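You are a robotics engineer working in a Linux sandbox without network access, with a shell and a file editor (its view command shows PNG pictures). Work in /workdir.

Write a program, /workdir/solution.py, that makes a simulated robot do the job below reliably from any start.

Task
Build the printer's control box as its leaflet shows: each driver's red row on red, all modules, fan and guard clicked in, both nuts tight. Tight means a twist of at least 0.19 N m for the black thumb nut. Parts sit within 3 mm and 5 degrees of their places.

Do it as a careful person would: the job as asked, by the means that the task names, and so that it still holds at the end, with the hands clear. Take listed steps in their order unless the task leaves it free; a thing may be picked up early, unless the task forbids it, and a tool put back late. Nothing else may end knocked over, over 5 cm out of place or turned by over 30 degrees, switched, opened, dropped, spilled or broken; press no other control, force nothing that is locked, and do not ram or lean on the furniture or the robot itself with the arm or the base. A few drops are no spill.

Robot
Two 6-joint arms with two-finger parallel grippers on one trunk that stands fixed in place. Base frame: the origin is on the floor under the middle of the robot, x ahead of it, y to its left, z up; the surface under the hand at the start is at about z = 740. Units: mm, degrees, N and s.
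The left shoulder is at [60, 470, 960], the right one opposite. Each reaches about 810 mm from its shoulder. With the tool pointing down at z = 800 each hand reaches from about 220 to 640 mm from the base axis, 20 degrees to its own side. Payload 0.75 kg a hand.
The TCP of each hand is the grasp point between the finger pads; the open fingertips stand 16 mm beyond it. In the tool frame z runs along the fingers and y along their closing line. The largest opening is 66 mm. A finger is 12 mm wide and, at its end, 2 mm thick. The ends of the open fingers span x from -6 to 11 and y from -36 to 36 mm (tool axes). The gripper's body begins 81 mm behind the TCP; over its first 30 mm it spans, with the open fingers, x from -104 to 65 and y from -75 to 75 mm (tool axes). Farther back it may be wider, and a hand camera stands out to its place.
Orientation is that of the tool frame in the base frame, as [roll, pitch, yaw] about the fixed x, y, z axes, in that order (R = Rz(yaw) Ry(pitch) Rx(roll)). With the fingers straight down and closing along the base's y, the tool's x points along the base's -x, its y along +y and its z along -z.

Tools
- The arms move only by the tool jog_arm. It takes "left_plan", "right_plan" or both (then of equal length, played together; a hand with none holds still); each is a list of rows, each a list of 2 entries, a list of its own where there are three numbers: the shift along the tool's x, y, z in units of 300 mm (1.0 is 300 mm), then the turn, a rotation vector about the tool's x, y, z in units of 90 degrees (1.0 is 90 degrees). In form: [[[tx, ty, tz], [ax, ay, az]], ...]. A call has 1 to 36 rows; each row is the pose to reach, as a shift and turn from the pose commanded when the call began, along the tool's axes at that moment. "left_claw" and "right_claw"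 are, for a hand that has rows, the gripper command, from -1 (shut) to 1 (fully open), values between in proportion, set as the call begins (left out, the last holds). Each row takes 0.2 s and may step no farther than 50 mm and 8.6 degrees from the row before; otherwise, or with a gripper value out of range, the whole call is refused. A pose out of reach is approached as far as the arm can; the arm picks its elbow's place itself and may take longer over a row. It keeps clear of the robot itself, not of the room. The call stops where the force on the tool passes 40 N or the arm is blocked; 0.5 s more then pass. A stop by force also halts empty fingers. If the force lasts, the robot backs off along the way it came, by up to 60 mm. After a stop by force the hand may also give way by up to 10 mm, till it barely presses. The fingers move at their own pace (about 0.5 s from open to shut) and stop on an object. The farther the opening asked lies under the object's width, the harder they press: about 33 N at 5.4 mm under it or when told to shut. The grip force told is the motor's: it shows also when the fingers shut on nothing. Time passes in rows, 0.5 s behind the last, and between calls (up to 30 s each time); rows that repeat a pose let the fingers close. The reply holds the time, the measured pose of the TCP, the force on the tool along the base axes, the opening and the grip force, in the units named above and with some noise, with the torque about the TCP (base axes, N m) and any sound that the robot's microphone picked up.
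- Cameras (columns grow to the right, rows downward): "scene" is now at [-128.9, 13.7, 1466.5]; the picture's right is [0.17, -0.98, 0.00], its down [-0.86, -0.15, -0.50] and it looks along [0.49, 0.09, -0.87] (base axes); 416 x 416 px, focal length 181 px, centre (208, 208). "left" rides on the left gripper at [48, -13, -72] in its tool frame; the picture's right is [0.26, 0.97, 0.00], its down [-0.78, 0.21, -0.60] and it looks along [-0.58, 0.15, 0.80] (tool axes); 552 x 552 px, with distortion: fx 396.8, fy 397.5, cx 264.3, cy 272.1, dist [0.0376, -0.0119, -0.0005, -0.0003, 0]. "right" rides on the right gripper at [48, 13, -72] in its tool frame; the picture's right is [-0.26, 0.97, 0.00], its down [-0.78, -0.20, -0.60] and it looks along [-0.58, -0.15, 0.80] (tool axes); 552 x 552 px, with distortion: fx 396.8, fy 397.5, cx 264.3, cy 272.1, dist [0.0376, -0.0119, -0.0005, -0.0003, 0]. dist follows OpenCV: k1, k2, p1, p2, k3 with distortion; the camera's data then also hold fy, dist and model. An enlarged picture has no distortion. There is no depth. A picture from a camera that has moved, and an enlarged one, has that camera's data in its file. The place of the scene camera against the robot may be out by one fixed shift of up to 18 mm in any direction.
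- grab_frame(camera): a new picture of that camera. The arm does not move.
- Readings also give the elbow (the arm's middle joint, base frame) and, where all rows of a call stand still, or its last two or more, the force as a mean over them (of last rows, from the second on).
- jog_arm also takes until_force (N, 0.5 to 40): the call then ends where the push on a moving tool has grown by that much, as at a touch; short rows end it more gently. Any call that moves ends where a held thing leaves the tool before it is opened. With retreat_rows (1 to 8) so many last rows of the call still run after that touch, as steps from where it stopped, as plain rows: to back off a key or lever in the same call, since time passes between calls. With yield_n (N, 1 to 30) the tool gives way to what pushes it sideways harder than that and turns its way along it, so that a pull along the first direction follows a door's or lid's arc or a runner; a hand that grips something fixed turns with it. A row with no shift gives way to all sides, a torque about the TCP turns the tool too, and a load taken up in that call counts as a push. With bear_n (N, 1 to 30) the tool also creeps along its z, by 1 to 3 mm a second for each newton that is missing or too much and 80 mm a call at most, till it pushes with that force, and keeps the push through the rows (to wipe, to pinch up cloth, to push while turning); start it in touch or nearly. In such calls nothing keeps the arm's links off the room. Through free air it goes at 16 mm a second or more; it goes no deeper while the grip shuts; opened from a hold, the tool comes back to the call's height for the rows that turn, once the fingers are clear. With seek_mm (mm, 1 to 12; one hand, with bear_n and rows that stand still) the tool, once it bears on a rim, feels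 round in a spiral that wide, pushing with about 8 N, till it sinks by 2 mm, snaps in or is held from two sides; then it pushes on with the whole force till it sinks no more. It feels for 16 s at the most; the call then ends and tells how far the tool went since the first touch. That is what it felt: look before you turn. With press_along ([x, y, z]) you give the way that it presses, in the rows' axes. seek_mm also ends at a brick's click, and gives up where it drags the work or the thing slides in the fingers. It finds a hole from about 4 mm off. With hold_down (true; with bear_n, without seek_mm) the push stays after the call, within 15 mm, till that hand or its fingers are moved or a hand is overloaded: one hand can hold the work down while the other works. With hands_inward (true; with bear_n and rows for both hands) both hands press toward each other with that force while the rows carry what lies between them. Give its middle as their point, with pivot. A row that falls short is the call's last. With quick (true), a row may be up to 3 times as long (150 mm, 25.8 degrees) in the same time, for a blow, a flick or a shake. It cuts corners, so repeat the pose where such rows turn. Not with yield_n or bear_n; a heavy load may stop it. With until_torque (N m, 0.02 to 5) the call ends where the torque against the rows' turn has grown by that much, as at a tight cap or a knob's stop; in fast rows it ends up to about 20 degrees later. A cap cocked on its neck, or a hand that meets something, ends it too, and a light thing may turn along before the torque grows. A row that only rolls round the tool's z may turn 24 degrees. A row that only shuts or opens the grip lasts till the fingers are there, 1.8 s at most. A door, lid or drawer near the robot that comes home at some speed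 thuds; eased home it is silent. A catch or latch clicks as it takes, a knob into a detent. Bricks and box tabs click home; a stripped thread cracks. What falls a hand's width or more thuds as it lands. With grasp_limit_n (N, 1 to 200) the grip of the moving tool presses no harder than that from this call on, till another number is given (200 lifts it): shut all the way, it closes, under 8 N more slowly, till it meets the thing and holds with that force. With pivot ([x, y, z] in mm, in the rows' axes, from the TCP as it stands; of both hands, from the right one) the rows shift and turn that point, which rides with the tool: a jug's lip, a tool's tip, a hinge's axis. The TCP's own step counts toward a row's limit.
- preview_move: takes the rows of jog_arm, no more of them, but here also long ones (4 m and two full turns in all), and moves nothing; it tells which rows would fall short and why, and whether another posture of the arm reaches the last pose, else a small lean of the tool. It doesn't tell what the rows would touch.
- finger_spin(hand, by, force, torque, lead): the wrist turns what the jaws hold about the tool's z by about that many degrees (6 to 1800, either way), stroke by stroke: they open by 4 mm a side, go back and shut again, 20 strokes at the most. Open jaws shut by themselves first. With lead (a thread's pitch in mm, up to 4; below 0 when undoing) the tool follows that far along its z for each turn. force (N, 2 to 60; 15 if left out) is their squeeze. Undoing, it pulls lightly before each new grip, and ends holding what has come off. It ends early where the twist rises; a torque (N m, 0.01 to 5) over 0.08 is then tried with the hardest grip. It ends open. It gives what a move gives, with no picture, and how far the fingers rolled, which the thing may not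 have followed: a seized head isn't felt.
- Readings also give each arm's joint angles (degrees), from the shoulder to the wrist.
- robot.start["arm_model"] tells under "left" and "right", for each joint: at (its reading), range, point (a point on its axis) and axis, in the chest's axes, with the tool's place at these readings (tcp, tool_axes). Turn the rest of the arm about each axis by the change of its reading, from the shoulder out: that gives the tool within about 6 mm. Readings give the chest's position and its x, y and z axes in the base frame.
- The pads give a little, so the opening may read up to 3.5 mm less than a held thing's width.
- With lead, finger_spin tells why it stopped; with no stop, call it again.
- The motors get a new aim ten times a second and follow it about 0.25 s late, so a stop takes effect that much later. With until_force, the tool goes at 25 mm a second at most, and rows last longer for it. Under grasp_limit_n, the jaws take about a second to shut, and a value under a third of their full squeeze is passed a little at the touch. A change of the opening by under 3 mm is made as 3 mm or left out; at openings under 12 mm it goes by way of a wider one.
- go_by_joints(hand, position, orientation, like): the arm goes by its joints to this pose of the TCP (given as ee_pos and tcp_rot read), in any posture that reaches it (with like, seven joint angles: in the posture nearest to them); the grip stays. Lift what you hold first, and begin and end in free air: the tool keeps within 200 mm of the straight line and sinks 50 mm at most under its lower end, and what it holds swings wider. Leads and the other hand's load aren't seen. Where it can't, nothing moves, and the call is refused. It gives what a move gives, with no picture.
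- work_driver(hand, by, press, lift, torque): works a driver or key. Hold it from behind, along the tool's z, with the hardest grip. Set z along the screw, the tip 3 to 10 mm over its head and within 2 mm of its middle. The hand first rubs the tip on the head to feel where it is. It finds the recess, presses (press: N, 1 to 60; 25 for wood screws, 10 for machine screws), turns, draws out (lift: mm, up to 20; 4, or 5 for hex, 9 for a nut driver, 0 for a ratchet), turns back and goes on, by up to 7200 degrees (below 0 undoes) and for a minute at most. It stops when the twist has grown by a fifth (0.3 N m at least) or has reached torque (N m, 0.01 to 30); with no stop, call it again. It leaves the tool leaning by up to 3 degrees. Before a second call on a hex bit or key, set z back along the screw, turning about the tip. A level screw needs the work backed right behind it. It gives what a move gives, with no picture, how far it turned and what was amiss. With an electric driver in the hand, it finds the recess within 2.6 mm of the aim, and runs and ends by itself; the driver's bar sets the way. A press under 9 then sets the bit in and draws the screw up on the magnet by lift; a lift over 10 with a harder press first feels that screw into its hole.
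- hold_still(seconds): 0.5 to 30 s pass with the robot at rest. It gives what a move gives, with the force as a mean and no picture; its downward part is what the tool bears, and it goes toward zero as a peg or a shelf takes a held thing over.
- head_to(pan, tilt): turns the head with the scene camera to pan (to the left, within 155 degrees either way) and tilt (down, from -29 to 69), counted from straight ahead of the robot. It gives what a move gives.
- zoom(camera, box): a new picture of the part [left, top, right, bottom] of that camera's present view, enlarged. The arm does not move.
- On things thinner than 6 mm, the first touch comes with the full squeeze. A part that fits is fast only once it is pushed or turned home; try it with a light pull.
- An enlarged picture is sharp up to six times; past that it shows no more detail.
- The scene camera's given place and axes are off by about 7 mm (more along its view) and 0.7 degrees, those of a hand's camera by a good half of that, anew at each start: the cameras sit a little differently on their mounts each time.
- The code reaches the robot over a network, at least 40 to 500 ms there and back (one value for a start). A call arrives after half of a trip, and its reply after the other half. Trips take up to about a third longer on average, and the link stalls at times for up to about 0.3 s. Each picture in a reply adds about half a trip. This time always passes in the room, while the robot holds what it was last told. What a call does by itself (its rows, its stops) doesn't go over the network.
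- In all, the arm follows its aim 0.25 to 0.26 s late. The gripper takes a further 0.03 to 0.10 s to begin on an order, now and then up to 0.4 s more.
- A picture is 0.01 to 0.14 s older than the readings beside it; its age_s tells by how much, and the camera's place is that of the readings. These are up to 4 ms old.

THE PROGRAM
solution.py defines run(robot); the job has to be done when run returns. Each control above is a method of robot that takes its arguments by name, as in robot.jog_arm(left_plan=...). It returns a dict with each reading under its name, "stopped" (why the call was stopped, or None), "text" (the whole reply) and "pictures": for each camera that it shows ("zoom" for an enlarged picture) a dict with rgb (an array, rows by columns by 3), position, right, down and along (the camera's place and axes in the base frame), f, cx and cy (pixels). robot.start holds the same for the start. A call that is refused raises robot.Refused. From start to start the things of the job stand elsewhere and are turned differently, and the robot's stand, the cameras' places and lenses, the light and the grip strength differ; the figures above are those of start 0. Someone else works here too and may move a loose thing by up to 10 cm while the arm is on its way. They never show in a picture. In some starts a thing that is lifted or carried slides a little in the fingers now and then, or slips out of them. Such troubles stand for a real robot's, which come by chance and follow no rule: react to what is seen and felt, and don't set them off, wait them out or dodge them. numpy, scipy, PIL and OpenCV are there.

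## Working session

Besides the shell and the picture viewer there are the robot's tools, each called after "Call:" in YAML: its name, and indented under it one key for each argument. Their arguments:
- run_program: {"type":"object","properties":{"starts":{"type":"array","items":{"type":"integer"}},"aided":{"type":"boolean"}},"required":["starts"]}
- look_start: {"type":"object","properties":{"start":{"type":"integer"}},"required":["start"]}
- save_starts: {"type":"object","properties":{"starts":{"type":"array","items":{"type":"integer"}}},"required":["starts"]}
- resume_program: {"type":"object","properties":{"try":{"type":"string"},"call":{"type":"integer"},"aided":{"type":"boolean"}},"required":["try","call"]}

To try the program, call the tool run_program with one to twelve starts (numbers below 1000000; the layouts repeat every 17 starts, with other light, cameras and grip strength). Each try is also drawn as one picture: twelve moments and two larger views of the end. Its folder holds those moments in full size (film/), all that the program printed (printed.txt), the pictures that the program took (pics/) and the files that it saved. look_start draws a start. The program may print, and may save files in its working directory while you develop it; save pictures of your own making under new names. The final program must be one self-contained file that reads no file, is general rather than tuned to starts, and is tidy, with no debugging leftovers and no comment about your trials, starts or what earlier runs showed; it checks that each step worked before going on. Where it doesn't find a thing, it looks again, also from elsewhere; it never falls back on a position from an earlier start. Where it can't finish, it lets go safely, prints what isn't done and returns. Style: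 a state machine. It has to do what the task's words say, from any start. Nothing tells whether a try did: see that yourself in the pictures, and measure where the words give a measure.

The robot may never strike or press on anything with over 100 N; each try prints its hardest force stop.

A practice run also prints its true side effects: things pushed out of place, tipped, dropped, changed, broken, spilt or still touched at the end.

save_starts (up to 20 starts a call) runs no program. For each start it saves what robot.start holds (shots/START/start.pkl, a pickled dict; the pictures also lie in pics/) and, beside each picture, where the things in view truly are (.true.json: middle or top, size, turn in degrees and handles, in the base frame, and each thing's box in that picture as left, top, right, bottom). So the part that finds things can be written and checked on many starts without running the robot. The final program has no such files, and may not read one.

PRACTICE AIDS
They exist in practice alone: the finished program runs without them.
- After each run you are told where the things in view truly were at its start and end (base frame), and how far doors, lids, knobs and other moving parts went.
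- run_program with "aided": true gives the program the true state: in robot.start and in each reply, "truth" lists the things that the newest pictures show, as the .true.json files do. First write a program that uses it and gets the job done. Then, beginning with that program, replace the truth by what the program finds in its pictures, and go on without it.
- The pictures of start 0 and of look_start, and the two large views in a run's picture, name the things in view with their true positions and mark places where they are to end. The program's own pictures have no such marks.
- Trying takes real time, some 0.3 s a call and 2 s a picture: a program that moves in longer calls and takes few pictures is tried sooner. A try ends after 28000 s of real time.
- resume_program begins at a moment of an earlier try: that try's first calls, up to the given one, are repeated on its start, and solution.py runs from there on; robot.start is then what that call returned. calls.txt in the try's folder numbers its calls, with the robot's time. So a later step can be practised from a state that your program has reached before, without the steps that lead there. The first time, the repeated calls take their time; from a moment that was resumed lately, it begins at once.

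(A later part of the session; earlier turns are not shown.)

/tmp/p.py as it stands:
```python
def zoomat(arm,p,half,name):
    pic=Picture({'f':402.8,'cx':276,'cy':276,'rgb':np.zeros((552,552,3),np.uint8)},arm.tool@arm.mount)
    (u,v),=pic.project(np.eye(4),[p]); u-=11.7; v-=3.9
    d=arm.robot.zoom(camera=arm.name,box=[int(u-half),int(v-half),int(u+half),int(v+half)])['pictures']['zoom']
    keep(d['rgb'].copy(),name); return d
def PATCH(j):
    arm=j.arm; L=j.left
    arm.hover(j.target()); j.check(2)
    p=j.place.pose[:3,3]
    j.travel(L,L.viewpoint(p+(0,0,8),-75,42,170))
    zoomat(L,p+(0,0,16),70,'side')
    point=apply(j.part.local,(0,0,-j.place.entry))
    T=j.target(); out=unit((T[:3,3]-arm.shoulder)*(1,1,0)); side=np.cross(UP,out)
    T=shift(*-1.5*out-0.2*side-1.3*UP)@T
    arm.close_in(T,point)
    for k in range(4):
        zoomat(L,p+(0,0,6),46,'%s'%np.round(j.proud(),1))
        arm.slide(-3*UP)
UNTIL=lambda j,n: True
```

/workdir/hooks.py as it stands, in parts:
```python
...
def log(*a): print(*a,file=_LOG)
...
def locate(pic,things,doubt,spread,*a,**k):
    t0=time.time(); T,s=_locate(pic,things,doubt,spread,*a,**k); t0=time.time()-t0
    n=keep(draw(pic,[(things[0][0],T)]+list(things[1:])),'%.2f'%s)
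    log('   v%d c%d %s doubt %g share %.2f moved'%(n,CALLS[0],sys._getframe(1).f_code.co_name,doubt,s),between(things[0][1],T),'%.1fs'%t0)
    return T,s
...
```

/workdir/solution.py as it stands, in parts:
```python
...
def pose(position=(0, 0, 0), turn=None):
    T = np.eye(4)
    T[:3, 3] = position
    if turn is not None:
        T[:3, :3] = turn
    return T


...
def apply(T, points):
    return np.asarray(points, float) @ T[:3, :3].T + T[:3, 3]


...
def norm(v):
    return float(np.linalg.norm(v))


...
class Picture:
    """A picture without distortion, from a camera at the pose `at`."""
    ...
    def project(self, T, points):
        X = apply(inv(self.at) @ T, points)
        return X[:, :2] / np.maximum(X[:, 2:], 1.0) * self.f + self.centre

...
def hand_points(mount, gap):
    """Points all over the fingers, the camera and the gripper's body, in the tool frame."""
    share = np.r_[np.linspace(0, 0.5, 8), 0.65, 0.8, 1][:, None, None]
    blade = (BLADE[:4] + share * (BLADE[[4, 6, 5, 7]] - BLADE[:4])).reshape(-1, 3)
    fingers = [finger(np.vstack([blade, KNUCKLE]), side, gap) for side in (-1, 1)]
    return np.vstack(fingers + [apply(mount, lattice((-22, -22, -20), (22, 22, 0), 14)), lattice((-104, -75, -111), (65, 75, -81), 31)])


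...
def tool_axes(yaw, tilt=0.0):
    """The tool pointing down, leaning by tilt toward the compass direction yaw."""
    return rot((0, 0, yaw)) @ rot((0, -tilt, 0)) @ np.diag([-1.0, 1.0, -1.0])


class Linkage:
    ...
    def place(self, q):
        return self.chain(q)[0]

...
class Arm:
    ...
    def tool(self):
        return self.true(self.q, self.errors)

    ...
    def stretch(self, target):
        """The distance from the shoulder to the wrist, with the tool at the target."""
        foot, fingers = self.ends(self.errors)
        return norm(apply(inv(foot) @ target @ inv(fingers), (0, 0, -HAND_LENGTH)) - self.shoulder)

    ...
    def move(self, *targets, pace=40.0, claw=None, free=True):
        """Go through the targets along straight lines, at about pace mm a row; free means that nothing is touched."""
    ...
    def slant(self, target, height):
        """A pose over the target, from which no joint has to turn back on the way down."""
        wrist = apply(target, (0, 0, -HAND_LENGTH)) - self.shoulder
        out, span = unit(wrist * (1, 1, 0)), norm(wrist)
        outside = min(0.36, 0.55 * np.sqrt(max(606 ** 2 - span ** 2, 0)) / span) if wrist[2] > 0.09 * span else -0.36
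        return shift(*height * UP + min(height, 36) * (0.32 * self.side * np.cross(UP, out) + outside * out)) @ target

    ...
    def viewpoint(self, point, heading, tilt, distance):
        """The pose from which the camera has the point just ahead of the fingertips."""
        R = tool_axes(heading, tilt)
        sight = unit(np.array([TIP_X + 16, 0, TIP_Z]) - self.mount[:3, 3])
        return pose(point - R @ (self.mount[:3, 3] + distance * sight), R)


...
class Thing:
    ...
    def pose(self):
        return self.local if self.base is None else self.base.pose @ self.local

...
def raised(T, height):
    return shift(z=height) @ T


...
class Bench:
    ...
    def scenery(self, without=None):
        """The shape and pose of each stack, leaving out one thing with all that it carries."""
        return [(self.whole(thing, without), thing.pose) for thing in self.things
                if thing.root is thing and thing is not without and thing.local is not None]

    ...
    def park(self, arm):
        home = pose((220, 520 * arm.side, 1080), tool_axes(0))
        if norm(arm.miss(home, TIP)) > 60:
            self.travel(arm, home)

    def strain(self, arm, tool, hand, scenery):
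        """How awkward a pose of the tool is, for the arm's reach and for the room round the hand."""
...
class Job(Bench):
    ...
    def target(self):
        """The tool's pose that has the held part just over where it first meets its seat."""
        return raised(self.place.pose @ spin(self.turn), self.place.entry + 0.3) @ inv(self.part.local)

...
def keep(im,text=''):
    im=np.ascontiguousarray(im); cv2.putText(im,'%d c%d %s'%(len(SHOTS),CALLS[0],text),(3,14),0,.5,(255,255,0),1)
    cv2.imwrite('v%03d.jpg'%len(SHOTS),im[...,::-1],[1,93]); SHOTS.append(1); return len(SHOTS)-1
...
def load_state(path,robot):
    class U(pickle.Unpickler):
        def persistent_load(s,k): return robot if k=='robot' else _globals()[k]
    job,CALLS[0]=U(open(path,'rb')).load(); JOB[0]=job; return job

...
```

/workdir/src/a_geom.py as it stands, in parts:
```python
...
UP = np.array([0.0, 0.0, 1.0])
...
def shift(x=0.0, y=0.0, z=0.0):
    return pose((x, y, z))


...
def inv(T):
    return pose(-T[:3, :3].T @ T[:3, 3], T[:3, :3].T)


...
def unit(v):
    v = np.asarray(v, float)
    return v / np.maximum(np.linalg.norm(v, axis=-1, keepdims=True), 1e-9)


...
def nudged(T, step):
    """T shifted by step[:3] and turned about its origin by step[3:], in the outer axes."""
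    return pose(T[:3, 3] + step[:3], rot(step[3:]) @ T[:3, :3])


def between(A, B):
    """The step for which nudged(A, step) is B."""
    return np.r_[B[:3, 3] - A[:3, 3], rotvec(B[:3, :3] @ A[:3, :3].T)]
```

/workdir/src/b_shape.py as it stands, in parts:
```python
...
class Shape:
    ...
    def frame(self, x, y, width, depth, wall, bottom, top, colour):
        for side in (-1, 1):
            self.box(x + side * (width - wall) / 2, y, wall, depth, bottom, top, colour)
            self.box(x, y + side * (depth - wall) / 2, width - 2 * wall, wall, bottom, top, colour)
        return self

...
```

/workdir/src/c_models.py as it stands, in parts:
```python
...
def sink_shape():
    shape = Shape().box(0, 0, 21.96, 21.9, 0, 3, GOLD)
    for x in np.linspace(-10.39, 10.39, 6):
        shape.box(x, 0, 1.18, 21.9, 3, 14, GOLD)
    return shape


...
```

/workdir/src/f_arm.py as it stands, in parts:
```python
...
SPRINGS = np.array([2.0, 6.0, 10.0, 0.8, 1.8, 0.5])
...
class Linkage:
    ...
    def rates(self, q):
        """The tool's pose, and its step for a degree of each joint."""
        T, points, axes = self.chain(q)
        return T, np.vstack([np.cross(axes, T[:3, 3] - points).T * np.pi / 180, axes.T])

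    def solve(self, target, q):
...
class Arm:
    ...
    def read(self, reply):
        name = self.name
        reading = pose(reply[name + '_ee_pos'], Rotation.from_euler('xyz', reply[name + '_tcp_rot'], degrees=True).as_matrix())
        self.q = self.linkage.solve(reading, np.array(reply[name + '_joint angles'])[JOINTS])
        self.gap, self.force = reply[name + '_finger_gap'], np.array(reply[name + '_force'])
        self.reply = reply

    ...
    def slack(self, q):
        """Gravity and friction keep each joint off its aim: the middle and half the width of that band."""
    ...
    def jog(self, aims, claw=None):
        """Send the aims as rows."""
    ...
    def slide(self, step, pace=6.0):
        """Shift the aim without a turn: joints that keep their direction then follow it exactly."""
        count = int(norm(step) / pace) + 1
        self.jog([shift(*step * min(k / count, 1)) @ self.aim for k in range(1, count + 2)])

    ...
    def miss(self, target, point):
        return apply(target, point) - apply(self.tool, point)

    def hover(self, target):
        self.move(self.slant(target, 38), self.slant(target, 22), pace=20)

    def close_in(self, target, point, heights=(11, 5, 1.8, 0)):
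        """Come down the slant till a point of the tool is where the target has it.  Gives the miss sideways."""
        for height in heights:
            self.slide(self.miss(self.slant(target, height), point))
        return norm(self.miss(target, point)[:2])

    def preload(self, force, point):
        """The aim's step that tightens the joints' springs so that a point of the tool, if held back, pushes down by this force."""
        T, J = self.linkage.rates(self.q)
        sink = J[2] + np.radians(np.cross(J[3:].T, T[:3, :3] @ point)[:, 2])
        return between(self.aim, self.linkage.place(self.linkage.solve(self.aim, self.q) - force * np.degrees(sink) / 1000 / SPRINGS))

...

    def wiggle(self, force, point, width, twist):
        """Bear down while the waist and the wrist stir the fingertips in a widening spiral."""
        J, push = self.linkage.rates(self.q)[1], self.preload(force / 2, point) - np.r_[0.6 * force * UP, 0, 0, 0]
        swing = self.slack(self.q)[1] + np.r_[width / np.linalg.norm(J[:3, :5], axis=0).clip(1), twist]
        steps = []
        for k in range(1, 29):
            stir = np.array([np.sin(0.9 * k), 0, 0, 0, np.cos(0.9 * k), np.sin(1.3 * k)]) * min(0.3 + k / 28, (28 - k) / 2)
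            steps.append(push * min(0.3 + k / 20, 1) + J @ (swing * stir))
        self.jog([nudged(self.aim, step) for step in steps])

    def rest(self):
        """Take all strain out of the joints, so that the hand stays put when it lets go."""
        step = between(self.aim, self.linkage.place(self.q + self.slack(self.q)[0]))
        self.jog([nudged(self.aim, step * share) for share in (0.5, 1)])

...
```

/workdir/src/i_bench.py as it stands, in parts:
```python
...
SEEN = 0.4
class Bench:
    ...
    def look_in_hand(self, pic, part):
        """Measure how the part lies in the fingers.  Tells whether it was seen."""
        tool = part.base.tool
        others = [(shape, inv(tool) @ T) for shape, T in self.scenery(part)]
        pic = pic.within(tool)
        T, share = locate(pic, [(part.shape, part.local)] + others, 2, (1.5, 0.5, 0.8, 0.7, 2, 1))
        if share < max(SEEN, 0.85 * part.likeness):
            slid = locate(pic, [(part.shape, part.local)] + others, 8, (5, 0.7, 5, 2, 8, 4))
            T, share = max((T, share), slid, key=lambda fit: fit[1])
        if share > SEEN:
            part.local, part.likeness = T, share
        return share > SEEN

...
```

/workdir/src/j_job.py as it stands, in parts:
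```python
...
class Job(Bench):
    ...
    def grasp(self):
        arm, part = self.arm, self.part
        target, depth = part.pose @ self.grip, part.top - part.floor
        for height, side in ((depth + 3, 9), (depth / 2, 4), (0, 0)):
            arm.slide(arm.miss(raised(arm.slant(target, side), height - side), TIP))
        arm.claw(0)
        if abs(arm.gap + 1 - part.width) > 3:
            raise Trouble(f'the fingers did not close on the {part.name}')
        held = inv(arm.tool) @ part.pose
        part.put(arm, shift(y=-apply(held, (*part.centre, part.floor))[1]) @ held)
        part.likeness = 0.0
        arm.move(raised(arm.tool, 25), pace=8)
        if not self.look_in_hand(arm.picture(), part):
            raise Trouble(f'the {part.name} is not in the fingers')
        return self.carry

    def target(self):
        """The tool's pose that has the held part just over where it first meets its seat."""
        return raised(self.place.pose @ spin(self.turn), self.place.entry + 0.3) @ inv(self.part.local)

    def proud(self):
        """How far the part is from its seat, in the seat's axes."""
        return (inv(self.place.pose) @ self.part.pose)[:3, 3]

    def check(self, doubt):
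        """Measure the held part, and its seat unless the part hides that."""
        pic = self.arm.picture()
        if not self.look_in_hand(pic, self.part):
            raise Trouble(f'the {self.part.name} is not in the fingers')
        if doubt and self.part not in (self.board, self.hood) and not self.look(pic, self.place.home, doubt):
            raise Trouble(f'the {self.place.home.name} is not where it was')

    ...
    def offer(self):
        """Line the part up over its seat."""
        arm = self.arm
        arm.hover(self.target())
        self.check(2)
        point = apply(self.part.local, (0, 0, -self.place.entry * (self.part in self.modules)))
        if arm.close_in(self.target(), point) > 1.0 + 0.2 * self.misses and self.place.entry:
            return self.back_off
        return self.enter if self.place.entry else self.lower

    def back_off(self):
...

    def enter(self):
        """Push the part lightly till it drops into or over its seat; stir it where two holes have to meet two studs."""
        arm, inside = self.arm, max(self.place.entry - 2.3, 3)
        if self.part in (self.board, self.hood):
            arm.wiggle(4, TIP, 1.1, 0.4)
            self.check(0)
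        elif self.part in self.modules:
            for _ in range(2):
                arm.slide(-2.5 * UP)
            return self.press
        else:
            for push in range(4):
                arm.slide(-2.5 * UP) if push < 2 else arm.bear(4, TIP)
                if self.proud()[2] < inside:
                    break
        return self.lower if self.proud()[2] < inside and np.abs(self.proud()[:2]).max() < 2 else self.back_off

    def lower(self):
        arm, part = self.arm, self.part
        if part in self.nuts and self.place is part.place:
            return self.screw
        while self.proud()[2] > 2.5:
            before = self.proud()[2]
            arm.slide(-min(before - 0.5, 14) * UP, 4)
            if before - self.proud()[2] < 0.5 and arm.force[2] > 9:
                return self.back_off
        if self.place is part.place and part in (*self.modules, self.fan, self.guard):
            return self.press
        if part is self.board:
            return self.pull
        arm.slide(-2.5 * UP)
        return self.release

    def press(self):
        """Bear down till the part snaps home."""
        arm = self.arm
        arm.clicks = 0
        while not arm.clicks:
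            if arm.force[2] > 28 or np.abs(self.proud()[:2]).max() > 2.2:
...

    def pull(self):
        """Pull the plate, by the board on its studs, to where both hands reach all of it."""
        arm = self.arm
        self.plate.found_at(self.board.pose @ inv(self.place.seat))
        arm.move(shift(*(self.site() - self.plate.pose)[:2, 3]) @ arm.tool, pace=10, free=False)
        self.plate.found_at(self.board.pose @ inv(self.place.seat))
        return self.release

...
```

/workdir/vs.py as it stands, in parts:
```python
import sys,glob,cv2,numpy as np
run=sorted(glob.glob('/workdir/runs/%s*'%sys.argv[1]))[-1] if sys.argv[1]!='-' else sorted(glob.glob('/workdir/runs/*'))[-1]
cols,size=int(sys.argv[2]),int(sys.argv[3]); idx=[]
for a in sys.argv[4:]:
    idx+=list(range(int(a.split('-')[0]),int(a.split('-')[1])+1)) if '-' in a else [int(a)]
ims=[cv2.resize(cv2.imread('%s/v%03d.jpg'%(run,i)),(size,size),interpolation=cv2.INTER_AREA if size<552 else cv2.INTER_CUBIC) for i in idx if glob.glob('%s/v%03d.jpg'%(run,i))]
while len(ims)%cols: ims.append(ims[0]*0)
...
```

```bash
cd /workdir && sed -i 's/L.viewpoint(p+(0,0,8),-75,42,170)/L.viewpoint(p+(0,0,8),-55,50,290)/; s/(0,0,16),70/(0,0,16),46/' /tmp/p.py && ./B 037 521 "$(cat /tmp/p.py)"; python - <<'E'
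import pickle,sys
sys.path.insert(0,'/workdir')
import solution as s
j=s.load_state('/workdir/runs/037_start4/state_521.pkl',None)
import numpy as np
p=j.place.pose[:3,3]
L=j.left
for h,t,d in ((-55,50,290),(-110,50,290),(-125,50,270)):
    T=L.viewpoint(p+(0,0,8),h,t,d); print(h,t,T[:3,3],(T@L.mount)[:3,3],L.stretch(T),j.strain(L,T,s.hand_points(L.mount,66),j.scenery(j.part)))
E
```

```text
-55 50 [129.09 155.07 876.29] [ 69.37 210.92 885.  ] 196.0455597489014 0.7114476152593835
-110 50 [292.6  212.29 876.29] [304.1  293.25 885.  ] 308.65290034368644 1.9022374314618458
-125 50 [332.43 181.96 868.88] [364.49 257.17 877.59] 395.42765343698505 2.3987014814637297
```

```bash
cd /workdir && sed -i 's/-55,50,290/-50,40,235/' /tmp/p.py && ./B 037 521 "$(cat /tmp/p.py)"; python - <<'E'
import pickle,sys
sys.path.insert(0,'/workdir')
import solution as s
j=s.load_state('/workdir/runs/037_start4/state_521.pkl',None)
import numpy as np
p=j.place.pose[:3,3]
L=j.left
T=L.viewpoint(p+(0,0,8),-50,40,235); print(T[:3,3],(T@L.mount)[:3,3],L.stretch(T))
a=s.apply(T,s.hand_points(L.mount,66)); b=s.apply(j.arm.slant(j.target(),22),s.hand_points(j.arm.mount,6))
print(np.linalg.norm(a[:,None]-b,axis=2).min())
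E
```

```text
[168.63  99.11 877.92] [106.02 147.45 900.4 ] 282.96722527030636
4.847988518809714
```

```bash
cd /workdir && cat > /tmp/p.py <<'E'
def zoomat(arm,p,half,name,things=None):
    pic=Picture({'f':402.8,'cx':276,'cy':276,'rgb':np.zeros((552,552,3),np.uint8)},arm.tool@arm.mount)
    (u,v),=pic.project(np.eye(4),[p]); u-=11.7; v-=3.9
    d=arm.robot.zoom(camera=arm.name,box=[int(u-half),int(v-half),int(u+half),int(v+half)])['pictures']['zoom']
    keep(d['rgb'].copy(),name+' %.2f px/mm'%(d['f']/norm(p-pic.at[:3,3]))); return d
def PATCH(j):
    arm=j.arm; L=j.left
    arm.move(raised(arm.tool,80),pose((380,-90,900),tool_axes(0)))
    p=j.part.pose[:3,3]
    L.move(L.viewpoint(p,-90,45,215))
    zoomat(L,p,46,'face')
    arm.move(pose((380,-90,900),tool_axes(80)))
    p=j.part.pose[:3,3]
    zoomat(L,p,46,'edge')
    j.park(arm)
    p=j.place.pose[:3,3]
    L.move(L.viewpoint(p,-60,-25,150))
    zoomat(L,p,50,'top')
    L.move(L.viewpoint(p,-20,0,140))
    zoomat(L,p,50,'obl')
UNTIL=lambda j,n: True
E
./B 037 521 "$(cat /tmp/p.py)"; python - <<'E'
import pickle,sys
sys.path.insert(0,'/workdir')
import solution as s
j=s.load_state('/workdir/runs/037_start4/state_521.pkl',None)
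import numpy as np
L=j.left; p=np.array([380,-90,875.])
T=L.viewpoint(p,-90,45,215); print(T[:3,3],(T@L.mount)[:3,3],L.stretch(T))
for y in (0,40,80):
  a=s.apply(T,s.hand_points(L.mount,66)); b=s.apply(s.pose((380,-90,900),s.tool_axes(y)),s.hand_points(j.arm.mount,6))
  print(np.linalg.norm(a[:,None]-b,axis=2).min())
p=j.place.pose[:3,3]
for a in ((-60,-25,150),(-20,0,140)): T=L.viewpoint(p,*a); print(T[:3,3],L.stretch(T),j.strain(L,T,s.hand_points(L.mount,66),j.scenery(j.part)))
E
```

```text
[355.95  18.83 955.75] [339.07  97.77 971.4 ] 449.16236225170735
33.22753784347596
4.705757163753611
6.260954289257367
[271.04  -5.79 836.11] 606.8500485044456 inf
[264.99  16.53 833.5 ] 502.6197218061647 1.4347130000611956
```

```bash
cd /workdir && sed -i 's/-90,45,215/-90,62,290/; s/(380,-90,900)/(380,-130,900)/g; s/-60,-25,150/-60,-15,150/' /tmp/p.py && ./B 037 521 "$(cat /tmp/p.py)"; python - <<'E'
import pickle,sys
sys.path.insert(0,'/workdir')
import solution as s
j=s.load_state('/workdir/runs/037_start4/state_521.pkl',None)
import numpy as np
L=j.left; p=np.array([380,-130,875.])
T=L.viewpoint(p,-90,62,290); print(T[:3,3],(T@L.mount)[:3,3],L.stretch(T),j.strain(L,T,s.hand_points(L.mount,66),j.scenery(j.part)))
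for y in (0,40,80):
  a=s.apply(T,s.hand_points(L.mount,66)); b=s.apply(s.pose((380,-130,900),s.tool_axes(y)),s.hand_points(j.arm.mount,6))
  print(np.linalg.norm(a[:,None]-b,axis=2).min())
E
```

```text
[341.67  70.15 933.41] [324.79 150.22 925.3 ] 364.8117948309516 1.1055624879370598
121.44998624878347
86.59482813430992
88.15855219001784
```

Call:
resume_program:
  try: "037_start4"
  call: 521

```text
start 4: the program ran to its end; ended at 834 s after 10 calls; force stops 0; side effects: cb fuse red is still touched; picture: runs/041_start4/film.png
truly, at the start (base frame, mm): steel base plate middle [455.0, 71.0, 775.0], turned -95.0 degrees; main board middle [421.0, 303.0, 766.0], turned -89.0 degrees; vented hood middle [665.0, 334.0, 772.0], turned -72.0 degrees; motor driver middle [518.0, -133.0, 761.0], turned -100.0 degrees; motor driver middle [512.0, -172.0, 761.0], turned -100.0 degrees; motor driver middle [505.0, -212.0, 761.0], turned -100.0 degrees; motor driver middle [498.0, -251.0, 761.0], turned -100.0 degrees; motor driver middle [453.0, -243.0, 761.0], turned -100.0 degrees; radio module middle [473.0, -125.0, 757.0], turned -100.0 degrees; heat sink middle [466.0, -164.0, 758.0], turned -100.0 degrees; heater relay middle [459.0, -204.0, 759.0], turned -100.0 degrees; terminal block middle [428.0, -117.0, 759.0], turned -100.0 degrees; terminal block middle [421.0, -156.0, 759.0], turned -100.0 degrees; red blade fuse middle [414.0, -196.0, 760.0], turned -100.0 degrees; yellow blade fuse middle [407.0, -235.0, 760.0], turned -100.0 degrees; cooling fan middle [639.0, 115.0, 750.0], turned -114.0 degrees
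truly, at the end (base frame, mm): steel base plate middle [310.0, 52.0, 775.0], turned -92.0 degrees; main board middle [310.0, 53.0, 770.0], turned -92.0 degrees; vented hood middle [665.0, 334.0, 772.0], turned -72.0 degrees; radio module middle [312.0, 95.0, 769.0], turned -92.0 degrees; red blade fuse middle [216.0, -521.0, 1069.0], turned 179.0 degrees; cooling fan middle [639.0, 115.0, 750.0], turned -114.0 degrees; fan guard middle [597.0, 30.0, 745.0], turned -88.0 degrees; black thumb nut middle [604.0, -228.0, 747.0], turned 58.0 degrees; module holder middle [462.0, -182.0, 748.0], turned -99.0 degrees; board rest middle [421.0, 302.0, 747.0], turned -89.0 degrees; peg strip middle [604.0, -65.0, 750.0], turned -73.0 degrees; poppy pane middle [434.0, -430.0, 792.0], turned -90.0 degrees; poppy pane middle [470.0, -430.0, 792.0], turned -90.0 degrees; poppy pane middle [506.0, -430.0, 792.0], turned -90.0 degrees; lantern base middle [485.0, -590.0, 760.0], turned -90.0 degrees; panel rack middle [485.0, -430.0, 750.0], turned -90.0 degrees
```

```bash
cd /workdir && python vs.py - 2 552 0-3
```

```text
(no output)
```

View /workdir/pics/m.png

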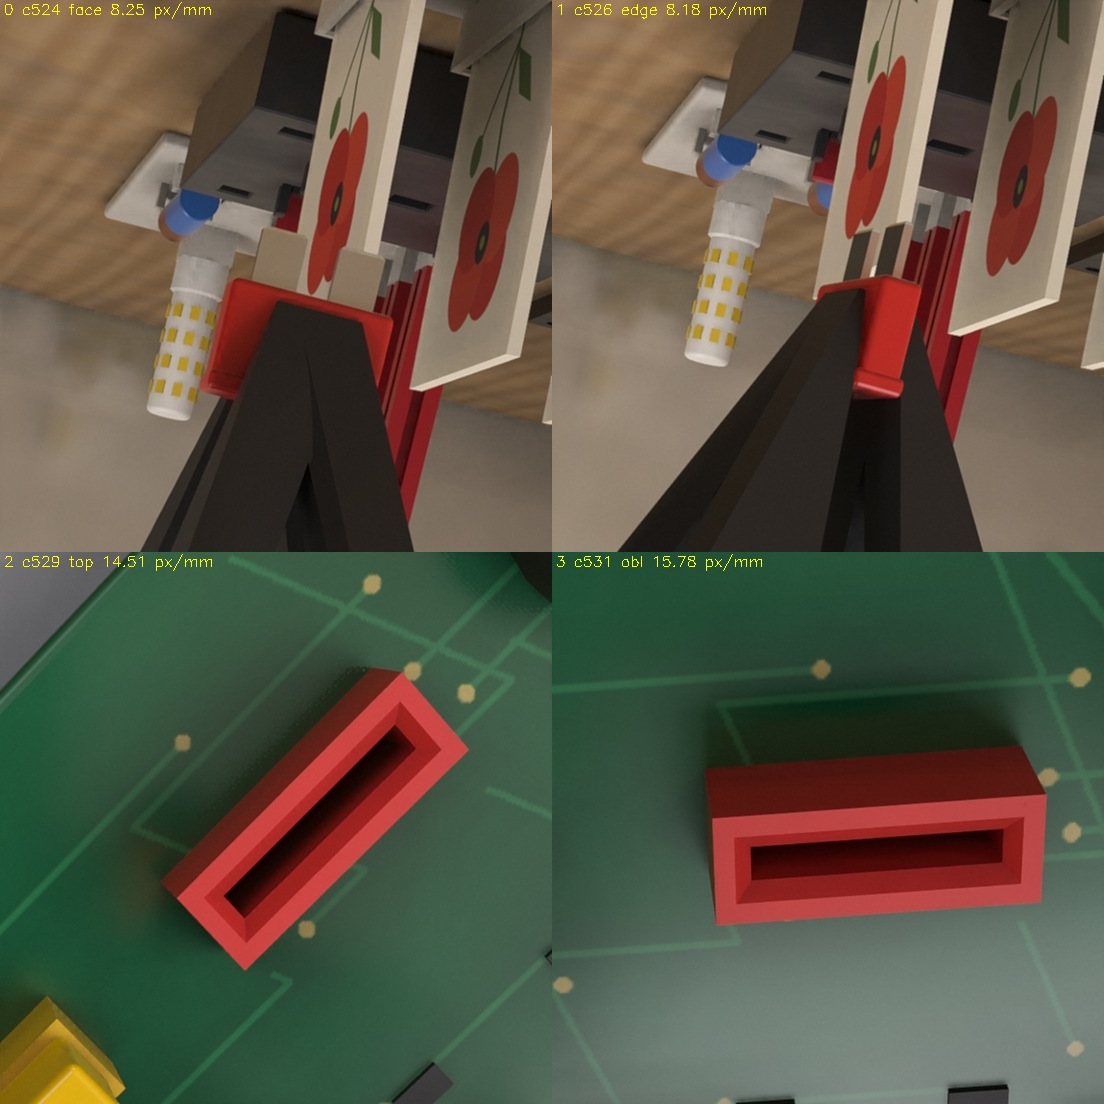

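```bash
cd /workdir && cat > /tmp/p.py <<'E'
def wig(self,force,point,width,twist,rows=20):
    J=self.linkage.rates(self.q)[1]; middle,half=self.slack(self.q)
    calm=between(self.aim,self.linkage.place(self.q+middle))
    push=self.preload(force,point)
    swing=half+np.r_[width/np.linalg.norm(J[:3,:5],axis=0).clip(1),twist]
    steps=[]
    for k in range(1,rows+1):
        stir=np.array([np.sin(0.9*k),0,0,0,np.cos(0.9*k),np.sin(1.3*k)])*np.clip(min((k-2)/8,(rows-k)/3),0,1)
        steps.append(calm*min(k/2,1)+push*min(k/3,1)+J@(swing*stir))
    self.jog([nudged(self.aim,s) for s in steps])
def PATCH(j):
    arm=j.arm
    for trial in range(14):
        arm.hover(j.target()); j.check(2)
        point=apply(j.part.local,(0,0,-j.place.entry))
        T=j.target(); out=unit((T[:3,3]-arm.shoulder)*(1,1,0)); side=np.cross(UP,out)
        def st():
            d=(j.part.pose-j.place.pose)[:3,3]; return np.round([d@out,d@side,d[2]],1)
        T=shift(*-1.2*out-0.2*side-1.0*UP)@T
        arm.close_in(T,point); seq=[st()]
        arm.slide(-1.5*UP); seq.append(st())
        for k in range(2):
            wig(arm,8,point,1.2,0.6); seq+=[st(),'%.0fN'%arm.force[2]]
            if seq[-2][2]<4.3: break
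        log('  ##',*seq)
        if arm.clicks>j.c0: return
        arm.rest(); arm.move(raised(arm.tool,22),pace=8)
UNTIL=lambda j,n: True
Job.c0=property(lambda j: j.__dict__.setdefault('_c0',j.arm.clicks))
E
./B 037 521 "$(cat /tmp/p.py)"
```

```text
(no output)
```

Call:
resume_program:
  try: "037_start4"
  call: 521

```text
start 4: the program ran to its end; ended at 1096 s after 154 calls; force stops 0; side effects: cb fuse red is still touched; picture: runs/042_start4/film.png
truly, at the start (base frame, mm): steel base plate middle [455.0, 71.0, 775.0], turned -95.0 degrees; main board middle [421.0, 303.0, 766.0], turned -89.0 degrees; vented hood middle [665.0, 334.0, 772.0], turned -72.0 degrees; motor driver middle [518.0, -133.0, 761.0], turned -100.0 degrees; motor driver middle [512.0, -172.0, 761.0], turned -100.0 degrees; motor driver middle [505.0, -212.0, 761.0], turned -100.0 degrees; motor driver middle [498.0, -251.0, 761.0], turned -100.0 degrees; motor driver middle [453.0, -243.0, 761.0], turned -100.0 degrees; radio module middle [473.0, -125.0, 757.0], turned -100.0 degrees; heat sink middle [466.0, -164.0, 758.0], turned -100.0 degrees; heater relay middle [459.0, -204.0, 759.0], turned -100.0 degrees; terminal block middle [428.0, -117.0, 759.0], turned -100.0 degrees; terminal block middle [421.0, -156.0, 759.0], turned -100.0 degrees; red blade fuse middle [414.0, -196.0, 760.0], turned -100.0 degrees; yellow blade fuse middle [407.0, -235.0, 760.0], turned -100.0 degrees; cooling fan middle [639.0, 115.0, 750.0], turned -114.0 degrees
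truly, at the end (base frame, mm): steel base plate middle [309.0, 52.0, 775.0], turned -92.0 degrees; main board middle [308.0, 52.0, 770.0], turned -92.0 degrees; vented hood middle [665.0, 334.0, 772.0], turned -72.0 degrees; motor driver middle [350.0, 50.0, 774.0], turned -93.0 degrees; motor driver middle [349.0, 21.0, 774.0], turned -92.0 degrees; motor driver middle [348.0, -8.0, 774.0], turned -92.0 degrees; radio module middle [310.0, 93.0, 769.0], turned -92.0 degrees; heat sink middle [308.0, 52.0, 771.0], turned -92.0 degrees; heater relay middle [307.0, 10.0, 772.0], turned -92.0 degrees; red blade fuse middle [264.0, 22.0, 800.0], turned -92.0 degrees; yellow blade fuse middle [264.0, -8.0, 772.0], turned -92.0 degrees; cooling fan middle [639.0, 115.0, 750.0], turned -114.0 degrees; fan guard middle [597.0, 30.0, 745.0], turned -88.0 degrees; module holder middle [462.0, -182.0, 748.0], turned -99.0 degrees; board rest middle [421.0, 302.0, 747.0], turned -89.0 degrees; peg strip middle [604.0, -65.0, 750.0], turned -73.0 degrees
```

```bash
cd /workdir && ./L | grep -E "##|heard" | cut -c1-250
```

```text
 ## [0.1 0.4 7.3] [0.7 0.4 7] [-0.7 -0.2 5.4] 4N [-1.2 -0.1 5.5] 2N
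 ## [-0.4 -0.2 6.7] [-0.3 -0.2 6.6] [-0.1 -0.3 5.5] 4N [1 0.2 5.6] 4N
 ## [-0.9 0 7.1] [-0.5 0.2 7] [0.3 0.4 5.5] 5N [0.2 0.6 5.9] 2N
 ## [-1 -0.1 6.5] [-0.8 0 6.5] [-0.3 0.1 7.2] 2N [1.8 -0.1 8.7] 2N
 ## [0 0.7 7.9] [0.8 0.5 7.8] [0 0.1 6.3] 3N [-0.6 0.3 5.3] 5N
 ## [-1.5 -0.2 6.5] [-1.4 -0.2 6.4] [-1.5 -0.1 6.1] 1N [-1.4 0 6] 2N
 ## [-0.8 -0 7.3] [-0.4 0.3 6.7] [-0.7 0 6] 5N [-0.9 0.4 6.2] 4N
 ## [-0.2 -0.2 8.1] [0.2 0.2 7.9] [-1.1 0.5 6.5] 2N [-1.5 0.5 6.3] 1N
 ## [-1.1 0 6.7] [-0.9 -0 6.8] [-2.3 1.1 6.7] 7N [-1.8 1.3 6.2] 1N
 ## [-1.1 -0 7.5] [-0.2 0.1 7.5] [-0.4 0.3 6.1] 2N [0.1 0.2 5.6] 6N
 ## [-0.4 0 7.4] [0 0.2 7.3] [-0.5 0.2 6.4] 1N [-2.1 1 6.6] 2N
 ## [-2.2 0 6.8] [-1.7 -0 6.3] [-1.9 -0 6.3] 0N [-1.5 0.1 6.1] 1N
 ## [1.1 0.5 7.6] [1.2 0.5 7.5] [0.6 0.6 6.7] 2N [0.5 0.8 7] 2N
 ## [-0.9 -0.1 7.5] [0.2 -0 7.2] [0.3 0.1 7.1] 2N [-1 0.1 6.6] 2N
```

```bash
cd /workdir && python - <<'E'
s=open('/tmp/p.py').read()
s=s.replace("calm=between(self.aim,self.linkage.place(self.q+middle))","qa=self.q+middle; qa[1]=self.linkage.solve(self.aim,self.q)[1]; calm=between(self.aim,self.linkage.place(qa))")
s=s.replace("wig(arm,8,point,1.2,0.6)","wig(arm,7 if k==0 else 3,point,1.2,0.6)")
open('/tmp/p.py','w').write(s)
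E
./B 037 521 "$(cat /tmp/p.py)"
```

```text
(no output)
```

Call:
resume_program:
  try: "037_start4"
  call: 521

```text
start 4: the program ran to its end; ended at 1069 s after 148 calls; force stops 0; side effects: cb fuse red is still touched; picture: runs/043_start4/film.png
truly, at the start (base frame, mm): steel base plate middle [455.0, 71.0, 775.0], turned -95.0 degrees; main board middle [421.0, 303.0, 766.0], turned -89.0 degrees; vented hood middle [665.0, 334.0, 772.0], turned -72.0 degrees; motor driver middle [518.0, -133.0, 761.0], turned -100.0 degrees; motor driver middle [512.0, -172.0, 761.0], turned -100.0 degrees; motor driver middle [505.0, -212.0, 761.0], turned -100.0 degrees; motor driver middle [498.0, -251.0, 761.0], turned -100.0 degrees; motor driver middle [453.0, -243.0, 761.0], turned -100.0 degrees; radio module middle [473.0, -125.0, 757.0], turned -100.0 degrees; heat sink middle [466.0, -164.0, 758.0], turned -100.0 degrees; heater relay middle [459.0, -204.0, 759.0], turned -100.0 degrees; terminal block middle [428.0, -117.0, 759.0], turned -100.0 degrees; terminal block middle [421.0, -156.0, 759.0], turned -100.0 degrees; red blade fuse middle [414.0, -196.0, 760.0], turned -100.0 degrees; yellow blade fuse middle [407.0, -235.0, 760.0], turned -100.0 degrees; cooling fan middle [639.0, 115.0, 750.0], turned -114.0 degrees
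truly, at the end (base frame, mm): steel base plate middle [310.0, 52.0, 775.0], turned -92.0 degrees; main board middle [309.0, 52.0, 770.0], turned -92.0 degrees; vented hood middle [665.0, 334.0, 772.0], turned -72.0 degrees; motor driver middle [351.0, 50.0, 774.0], turned -93.0 degrees; motor driver middle [350.0, 21.0, 774.0], turned -93.0 degrees; motor driver middle [349.0, -8.0, 774.0], turned -92.0 degrees; radio module middle [311.0, 93.0, 769.0], turned -92.0 degrees; heat sink middle [309.0, 52.0, 771.0], turned -92.0 degrees; heater relay middle [308.0, 10.0, 772.0], turned -92.0 degrees; red blade fuse middle [266.0, 25.0, 801.0], turned -93.0 degrees; yellow blade fuse middle [265.0, -8.0, 772.0], turned -92.0 degrees; cooling fan middle [639.0, 115.0, 750.0], turned -114.0 degrees; fan guard middle [597.0, 30.0, 745.0], turned -88.0 degrees; module holder middle [462.0, -182.0, 748.0], turned -99.0 degrees; board rest middle [421.0, 302.0, 747.0], turned -89.0 degrees; peg strip middle [604.0, -65.0, 750.0], turned -73.0 degrees
```

```bash
cd /workdir && ./L | grep -E "##|heard" | cut -c1-250
```

```text
 ## [-1.1 -0.3 6.3] [0.5 0.3 6.3] [0.6 0.1 5.2] 13N [0.6 0.3 3.7] 12N
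 ## [-1 0 7.6] [-0.7 -0.1 7] [-0.1 -0 5.4] 10N [0.8 0.2 3.5] 11N
 ## [0.1 0.2 6.5] [0.3 0.3 6.3] [1.3 0.4 3.7] 11N
 ## [0.8 0.1 6.9] [1.3 0.2 6.3] [0.4 0.5 3.5] 9N
 ## [-1.2 -0.6 5.8] [-0.3 -0.2 5.3] [0.4 0 4] 8N
 ## [-0.4 -0.1 6.8] [0.1 0.2 6.6] [-0.3 0.3 5] 10N [0.1 0.4 4.5] 10N
 ## [0.1 0 7.1] [0.3 0.1 7] [-0.1 0 4.2] 12N
 ## [-0.8 0.2 7] [0.3 0.2 6.8] [-0.1 0.3 4.3] 5N [1 0.1 3.1] 10N
 ## [0.8 0.4 7.1] [1 0.4 7] [1.1 0.4 4.7] 10N [1.5 0.5 4.2] 9N
 ## [0.2 0.4 6.9] [0.8 0.6 6.9] [0.5 0.4 5.2] 6N [1.2 0.6 5] 7N
 ## [-0 0.1 7.5] [0.2 0.1 7.4] [-0.2 0.1 3.6] 9N
 ## [-1.8 -0.1 6] [-1.7 -0 6] [-0.5 0.4 3.9] 10N
 ## [0.5 0.1 7.2] [0.9 0.2 7.1] [0.7 0.2 4.6] 9N [1.2 0.5 3.4] 10N
 ## [-1 -0.6 6.8] [-0.4 -0.3 7] [-0.4 -0.2 4.8] 9N [0.4 0.3 4.3] 10N
```

```bash
cd /workdir && ./L 037 | sed -n '/approach heat sink/,/approach radio/p' | grep -E " v[0-9]+ |claw" | cut -c1-130; python vs.py 037 3 400 4-12
```

```text
 v4 c334 look doubt 15 share 0.69 moved [0.26 0.4 -0.39 0.01 -0.13 -0.03] 0.4s
 v5 c336 look doubt 3 share 0.58 moved [0.09 0.1 -0.17 -0.1 -0.24 0.01] 0.4s
 c340 r claw 0 F[-4 -3 4] gap 20.7/33
 v6 c342 look_in_hand doubt 2 share 0.69 moved [1.15 -0.06 1.78 0.24 8.38 0.25] 0.3s
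 v7 c344 look_in_hand doubt 2 share 0.62 moved [-0.26 -0.09 0.32 0.25 -0.49 0.16] 0.4s
 v8 c344 look doubt 10 share 0.68 moved [-0.21 0.28 0.74 -0.05 -0.34 0.03] 0.5s
 v9 c346 look_in_hand doubt 2 share 0.64 moved [-0.14 -0.03 0.09 0.21 -0.55 0.31] 0.3s
 v10 c346 look doubt 2 share 0.66 moved [0.18 -0.13 0.55 -0.2 -0.47 -0.05] 0.4s
 c362 r claw 35.9 proud [2.31 -0.41 -4.25] F[6 10 -3] gap 35.9/0
 v11 c364 look doubt 6 share 0.63 moved [-1.08 -0.92 0.75 -0.13 -0.51 -0.04] 0.5s
 v12 c364 release doubt 2 share 0.45 moved [0.02 -0.04 -0.05 0.3 -0.11 0.03] 0.2s
```

View /workdir/pics/m.png

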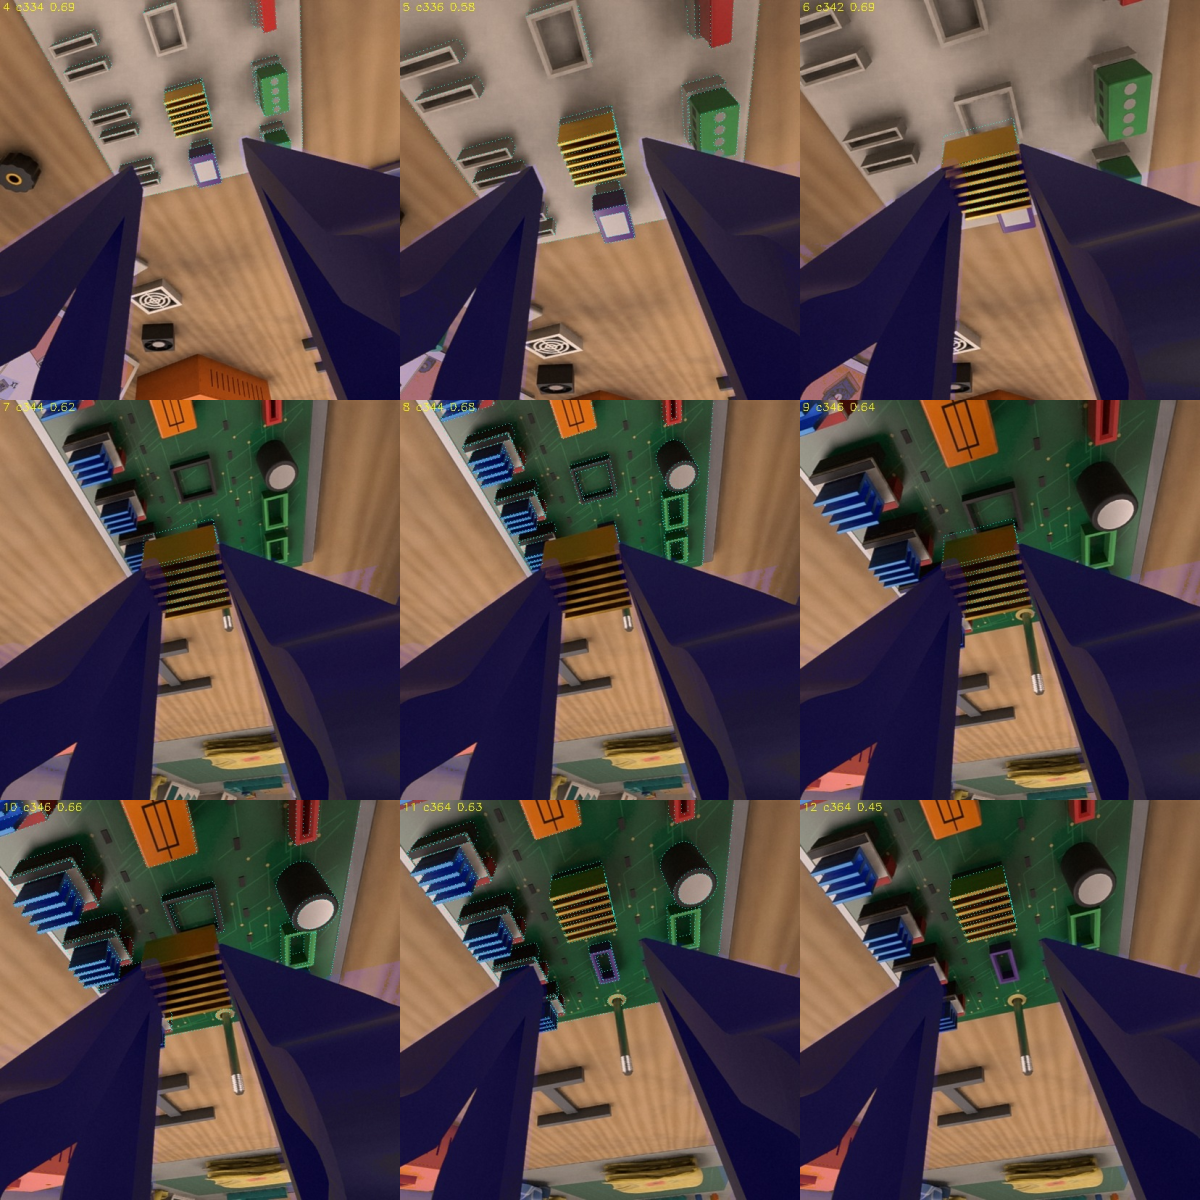

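```bash
cd /workdir && ./L 037 | sed -n '/approach heat sink/,/-- carry/p' | cut -c1-130; grep "== state" runs/037_start4/log.txt | head -5; python - <<'E'
import cv2,numpy as np
ims=[cv2.imread('/workdir/runs/037_start4/v%03d.jpg'%i)[130:330,170:370] for i in (5,6,9)]
cv2.imwrite('/workdir/pics/m.png',np.hstack([cv2.resize(i,(500,500),interpolation=cv2.INTER_CUBIC) for i in ims]))
E
```

```text
-- approach heat sink tilt 6
 c333 r move err [-1.58 0.81 -0.79 -0.07 0.29 -0.07] F[2 2 5] gap 36.3/0
 v4 c334 look doubt 15 share 0.69 moved [0.26 0.4 -0.39 0.01 -0.13 -0.03] 0.4s
 c335 r move err [0.32 1.49 1.05 0.18 -0.19 0.01] F[-11 -7 3] gap 36.3/0
 v5 c336 look doubt 3 share 0.58 moved [0.09 0.1 -0.17 -0.1 -0.24 0.01] 0.4s
-- grasp heat sink 
 c337 r slide [1.06 4.7 -11.85] F[-10 -8 4] gap 36.3/0
 c338 r slide [0.23 2.78 -8.82] F[-11 -8 4] gap 36.3/0
 c339 r slide [0.61 0.27 -6.41] F[-10 -7 4] gap 36.3/0
 c340 r claw 0 F[-4 -3 4] gap 20.7/33
 c341 r move err [0.79 0.37 -0.68 -0.14 0.17 0.17] F[0 1 -7] gap 20.7/33
 v6 c342 look_in_hand doubt 2 share 0.69 moved [1.15 -0.06 1.78 0.24 8.38 0.25] 0.3s
-- carry heat sink 
== state offer at call 317
== state choose at call 332
== state approach at call 332
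== state offer at call 344
== state choose at call 364
```

View /workdir/pics/m.png

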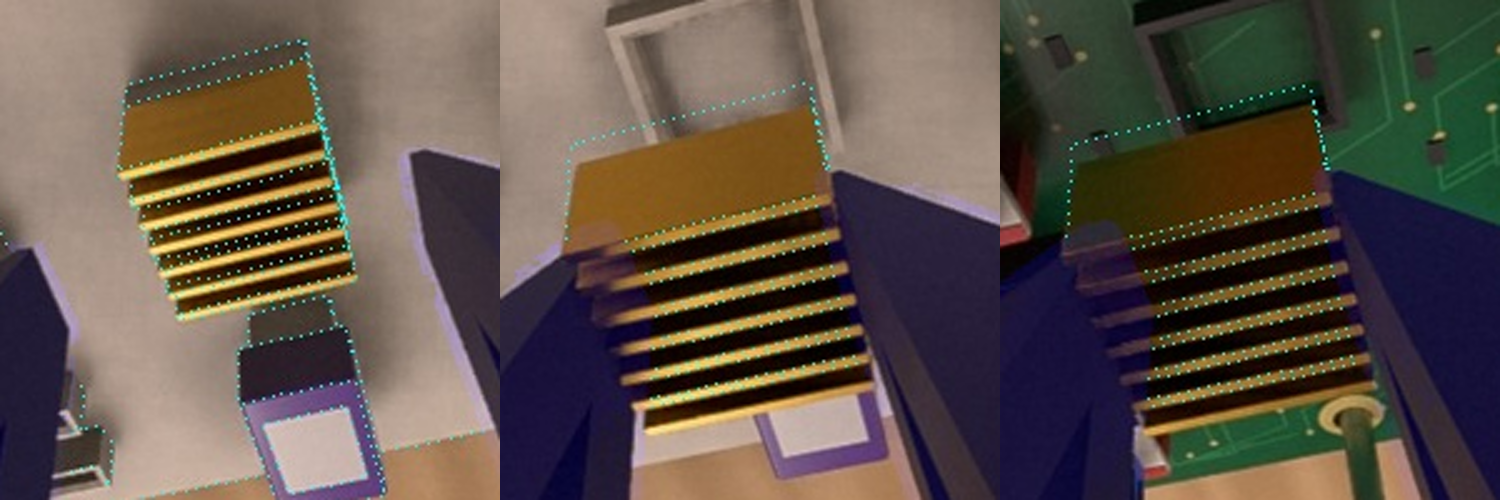

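```bash
cd /workdir && python - <<'E'
def sub(p,a,b,n=1):
    s=open(p).read(); assert s.count(a)>=1,(p,a); open(p,'w').write(s.replace(a,b))
sub('src/c_models.py','10.39, 6)','10.39, 7)')
s=open('src/f_arm.py').read()
a=s.index('    def preload'); b=s.index('    def rest(')
s=s[:a]+'''    def wiggle(self, force, point, width, twist):
        """Have the joints' springs push a point of the tool straight down, while waist and wrist stir it by width mm."""
        T, J = self.linkage.rates(self.q)
        middle, half = self.slack(self.q)
        sink = J[2] + np.radians(np.cross(J[3:].T, T[:3, :3] @ point)[:, 2])
        push = between(self.aim, self.linkage.place(self.q + middle + half * (0, 1, 0, 0, 0, 0) - force * np.degrees(sink) / 1000 / SPRINGS))
        swing = half + np.r_[width / np.linalg.norm(J[:3, :5], axis=0).clip(1), twist]
        steps = []
        for k in range(1, 21):
            stir = np.array([np.sin(0.9 * k), 0, 0, 0, np.cos(0.9 * k), np.sin(1.3 * k)]) * np.clip(min((k - 2) / 8, (20 - k) / 3), 0, 1)
            steps.append(push * min(k / 3, 1) + J @ (swing * stir))
        self.jog([nudged(self.aim, step) for step in steps])

'''+s[b:]
s=s.replace('''    def close_in(self, target, point, heights=(11, 5, 1.8, 0)):
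        """Come down the slant till a point of the tool is where the target has it.  Gives the miss sideways."""
        for height in heights:
            self.slide(self.miss(self.slant(target, height), point))
        return norm(self.miss(target, point)[:2])
''','''    def close_in(self, target, point):
        """Come down the slant till a point of the tool is where the target has it.  Gives the miss sideways."""
        short = shift(*(self.slant(target, 1) - target)[:2, 3]) @ target
        for height in (11, 5, 1.8, 0):
            self.slide(self.miss(self.slant(short, height), point))
        return norm(self.miss(short, point)[:2])
''')
open('src/f_arm.py','w').write(s)
s=open('src/j_job.py').read()
a=s.index('    def enter('); b=s.index('    def pull(')
s=s[:a]+'''    def enter(self):
        """Stir the part under a light push till its holes drop over the studs."""
        self.arm.slide(-1.0 * UP)
        for _ in range(2):
            self.arm.wiggle(3.5, self.point(), 1.1, 0.4)
            if self.proud()[2] < self.place.entry - 3:
                break
        self.check(0)
        return self.lower if self.proud()[2] < self.place.entry - 2.3 and np.abs(self.proud()[:2]).max() < 2 else self.back_off

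    def lower(self):
        arm, part = self.arm, self.part
        if part in self.nuts and self.place is part.place:
            return self.screw
        while self.proud()[2] > 2.5:
            before = self.proud()[2]
            arm.slide(-min(before - 0.5, 14) * UP, 4)
            if before - self.proud()[2] < 0.5 and arm.force[2] > 9:
                return self.back_off
        if part is self.board:
            return self.pull
        arm.slide(-2.5 * UP)
        return self.release

    def press(self):
        """Stir the part into its socket, under a growing push, till it snaps home."""
        arm = self.arm
        arm.clicks = 0
        arm.slide(-1.5 * UP)
        for force in (7, 10, 14, 18, 22, 26, 30):
            arm.wiggle(force, self.point(), 1.2, 0.6)
            if arm.clicks:
                return self.release
            if np.abs(self.proud()[:2]).max() > 2.2:
                break
        return self.back_off

'''+s[b:]
s=s.replace('''        point = apply(self.part.local, (0, 0, -self.place.entry * (self.part in self.modules)))
        if arm.close_in(self.target(), point) > 1.0 + 0.2 * self.misses and self.place.entry:
            return self.back_off
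        return self.enter if self.place.entry else self.lower
''','''        miss = arm.close_in(self.target(), self.point())
        if not self.place.entry:
            return self.lower
        if miss > 1.3 + 0.1 * self.misses:
            return self.back_off
        return self.press if self.part in (*self.modules, self.fan, self.guard) else self.enter
''')
s=s.replace('''self.place.entry + 0.3) @ inv(self.part.local)
''','''self.place.entry - 0.3) @ inv(self.part.local)

    def point(self):
        """Where the held part meets its seat, in the tool frame."""
        return apply(self.part.local, (0, 0, -self.place.entry * (self.part in self.modules)))
''')
s=s.replace("part.likeness = 0.0","part.gripped, part.likeness = part.local, 0.0")
open('src/j_job.py','w').write(s)
sub('src/i_bench.py','''        T, share = locate(pic, [(part.shape, part.local)] + others, 2, (1.5, 0.5, 0.8, 0.7, 2, 1))
        if share < max(SEEN, 0.85 * part.likeness):
            slid = locate(pic, [(part.shape, part.local)] + others, 8, (5, 0.7, 5, 2, 8, 4))
            T, share = max((T, share), slid, key=lambda fit: fit[1])
        if share > SEEN:
            part.local, part.likeness = T, share
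''','''        T, share = locate(pic, [(part.shape, part.gripped)] + others, 2, (1.0, 0.5, 0.8, 0.7, 1.5, 1))
        if share < max(SEEN, 0.85 * part.likeness):
            slid = locate(pic, [(part.shape, part.local)] + others, 8, (5, 0.7, 5, 2, 8, 4))
            T, share = max((T, share), slid, key=lambda fit: fit[1])
        if share > SEEN:
            part.local, part.likeness = T, share
            if norm(between(part.gripped, T) / (1.5, 1.5, 1.5, 2, 2, 2)) > 1:
                part.gripped = T
''')
sub('hooks.py',"'bear',","")
E
./B 037 332 "def PATCH(j): j.modules[6].shape.solids[:]=sink_shape().solids"
```

```text
(no output)
```

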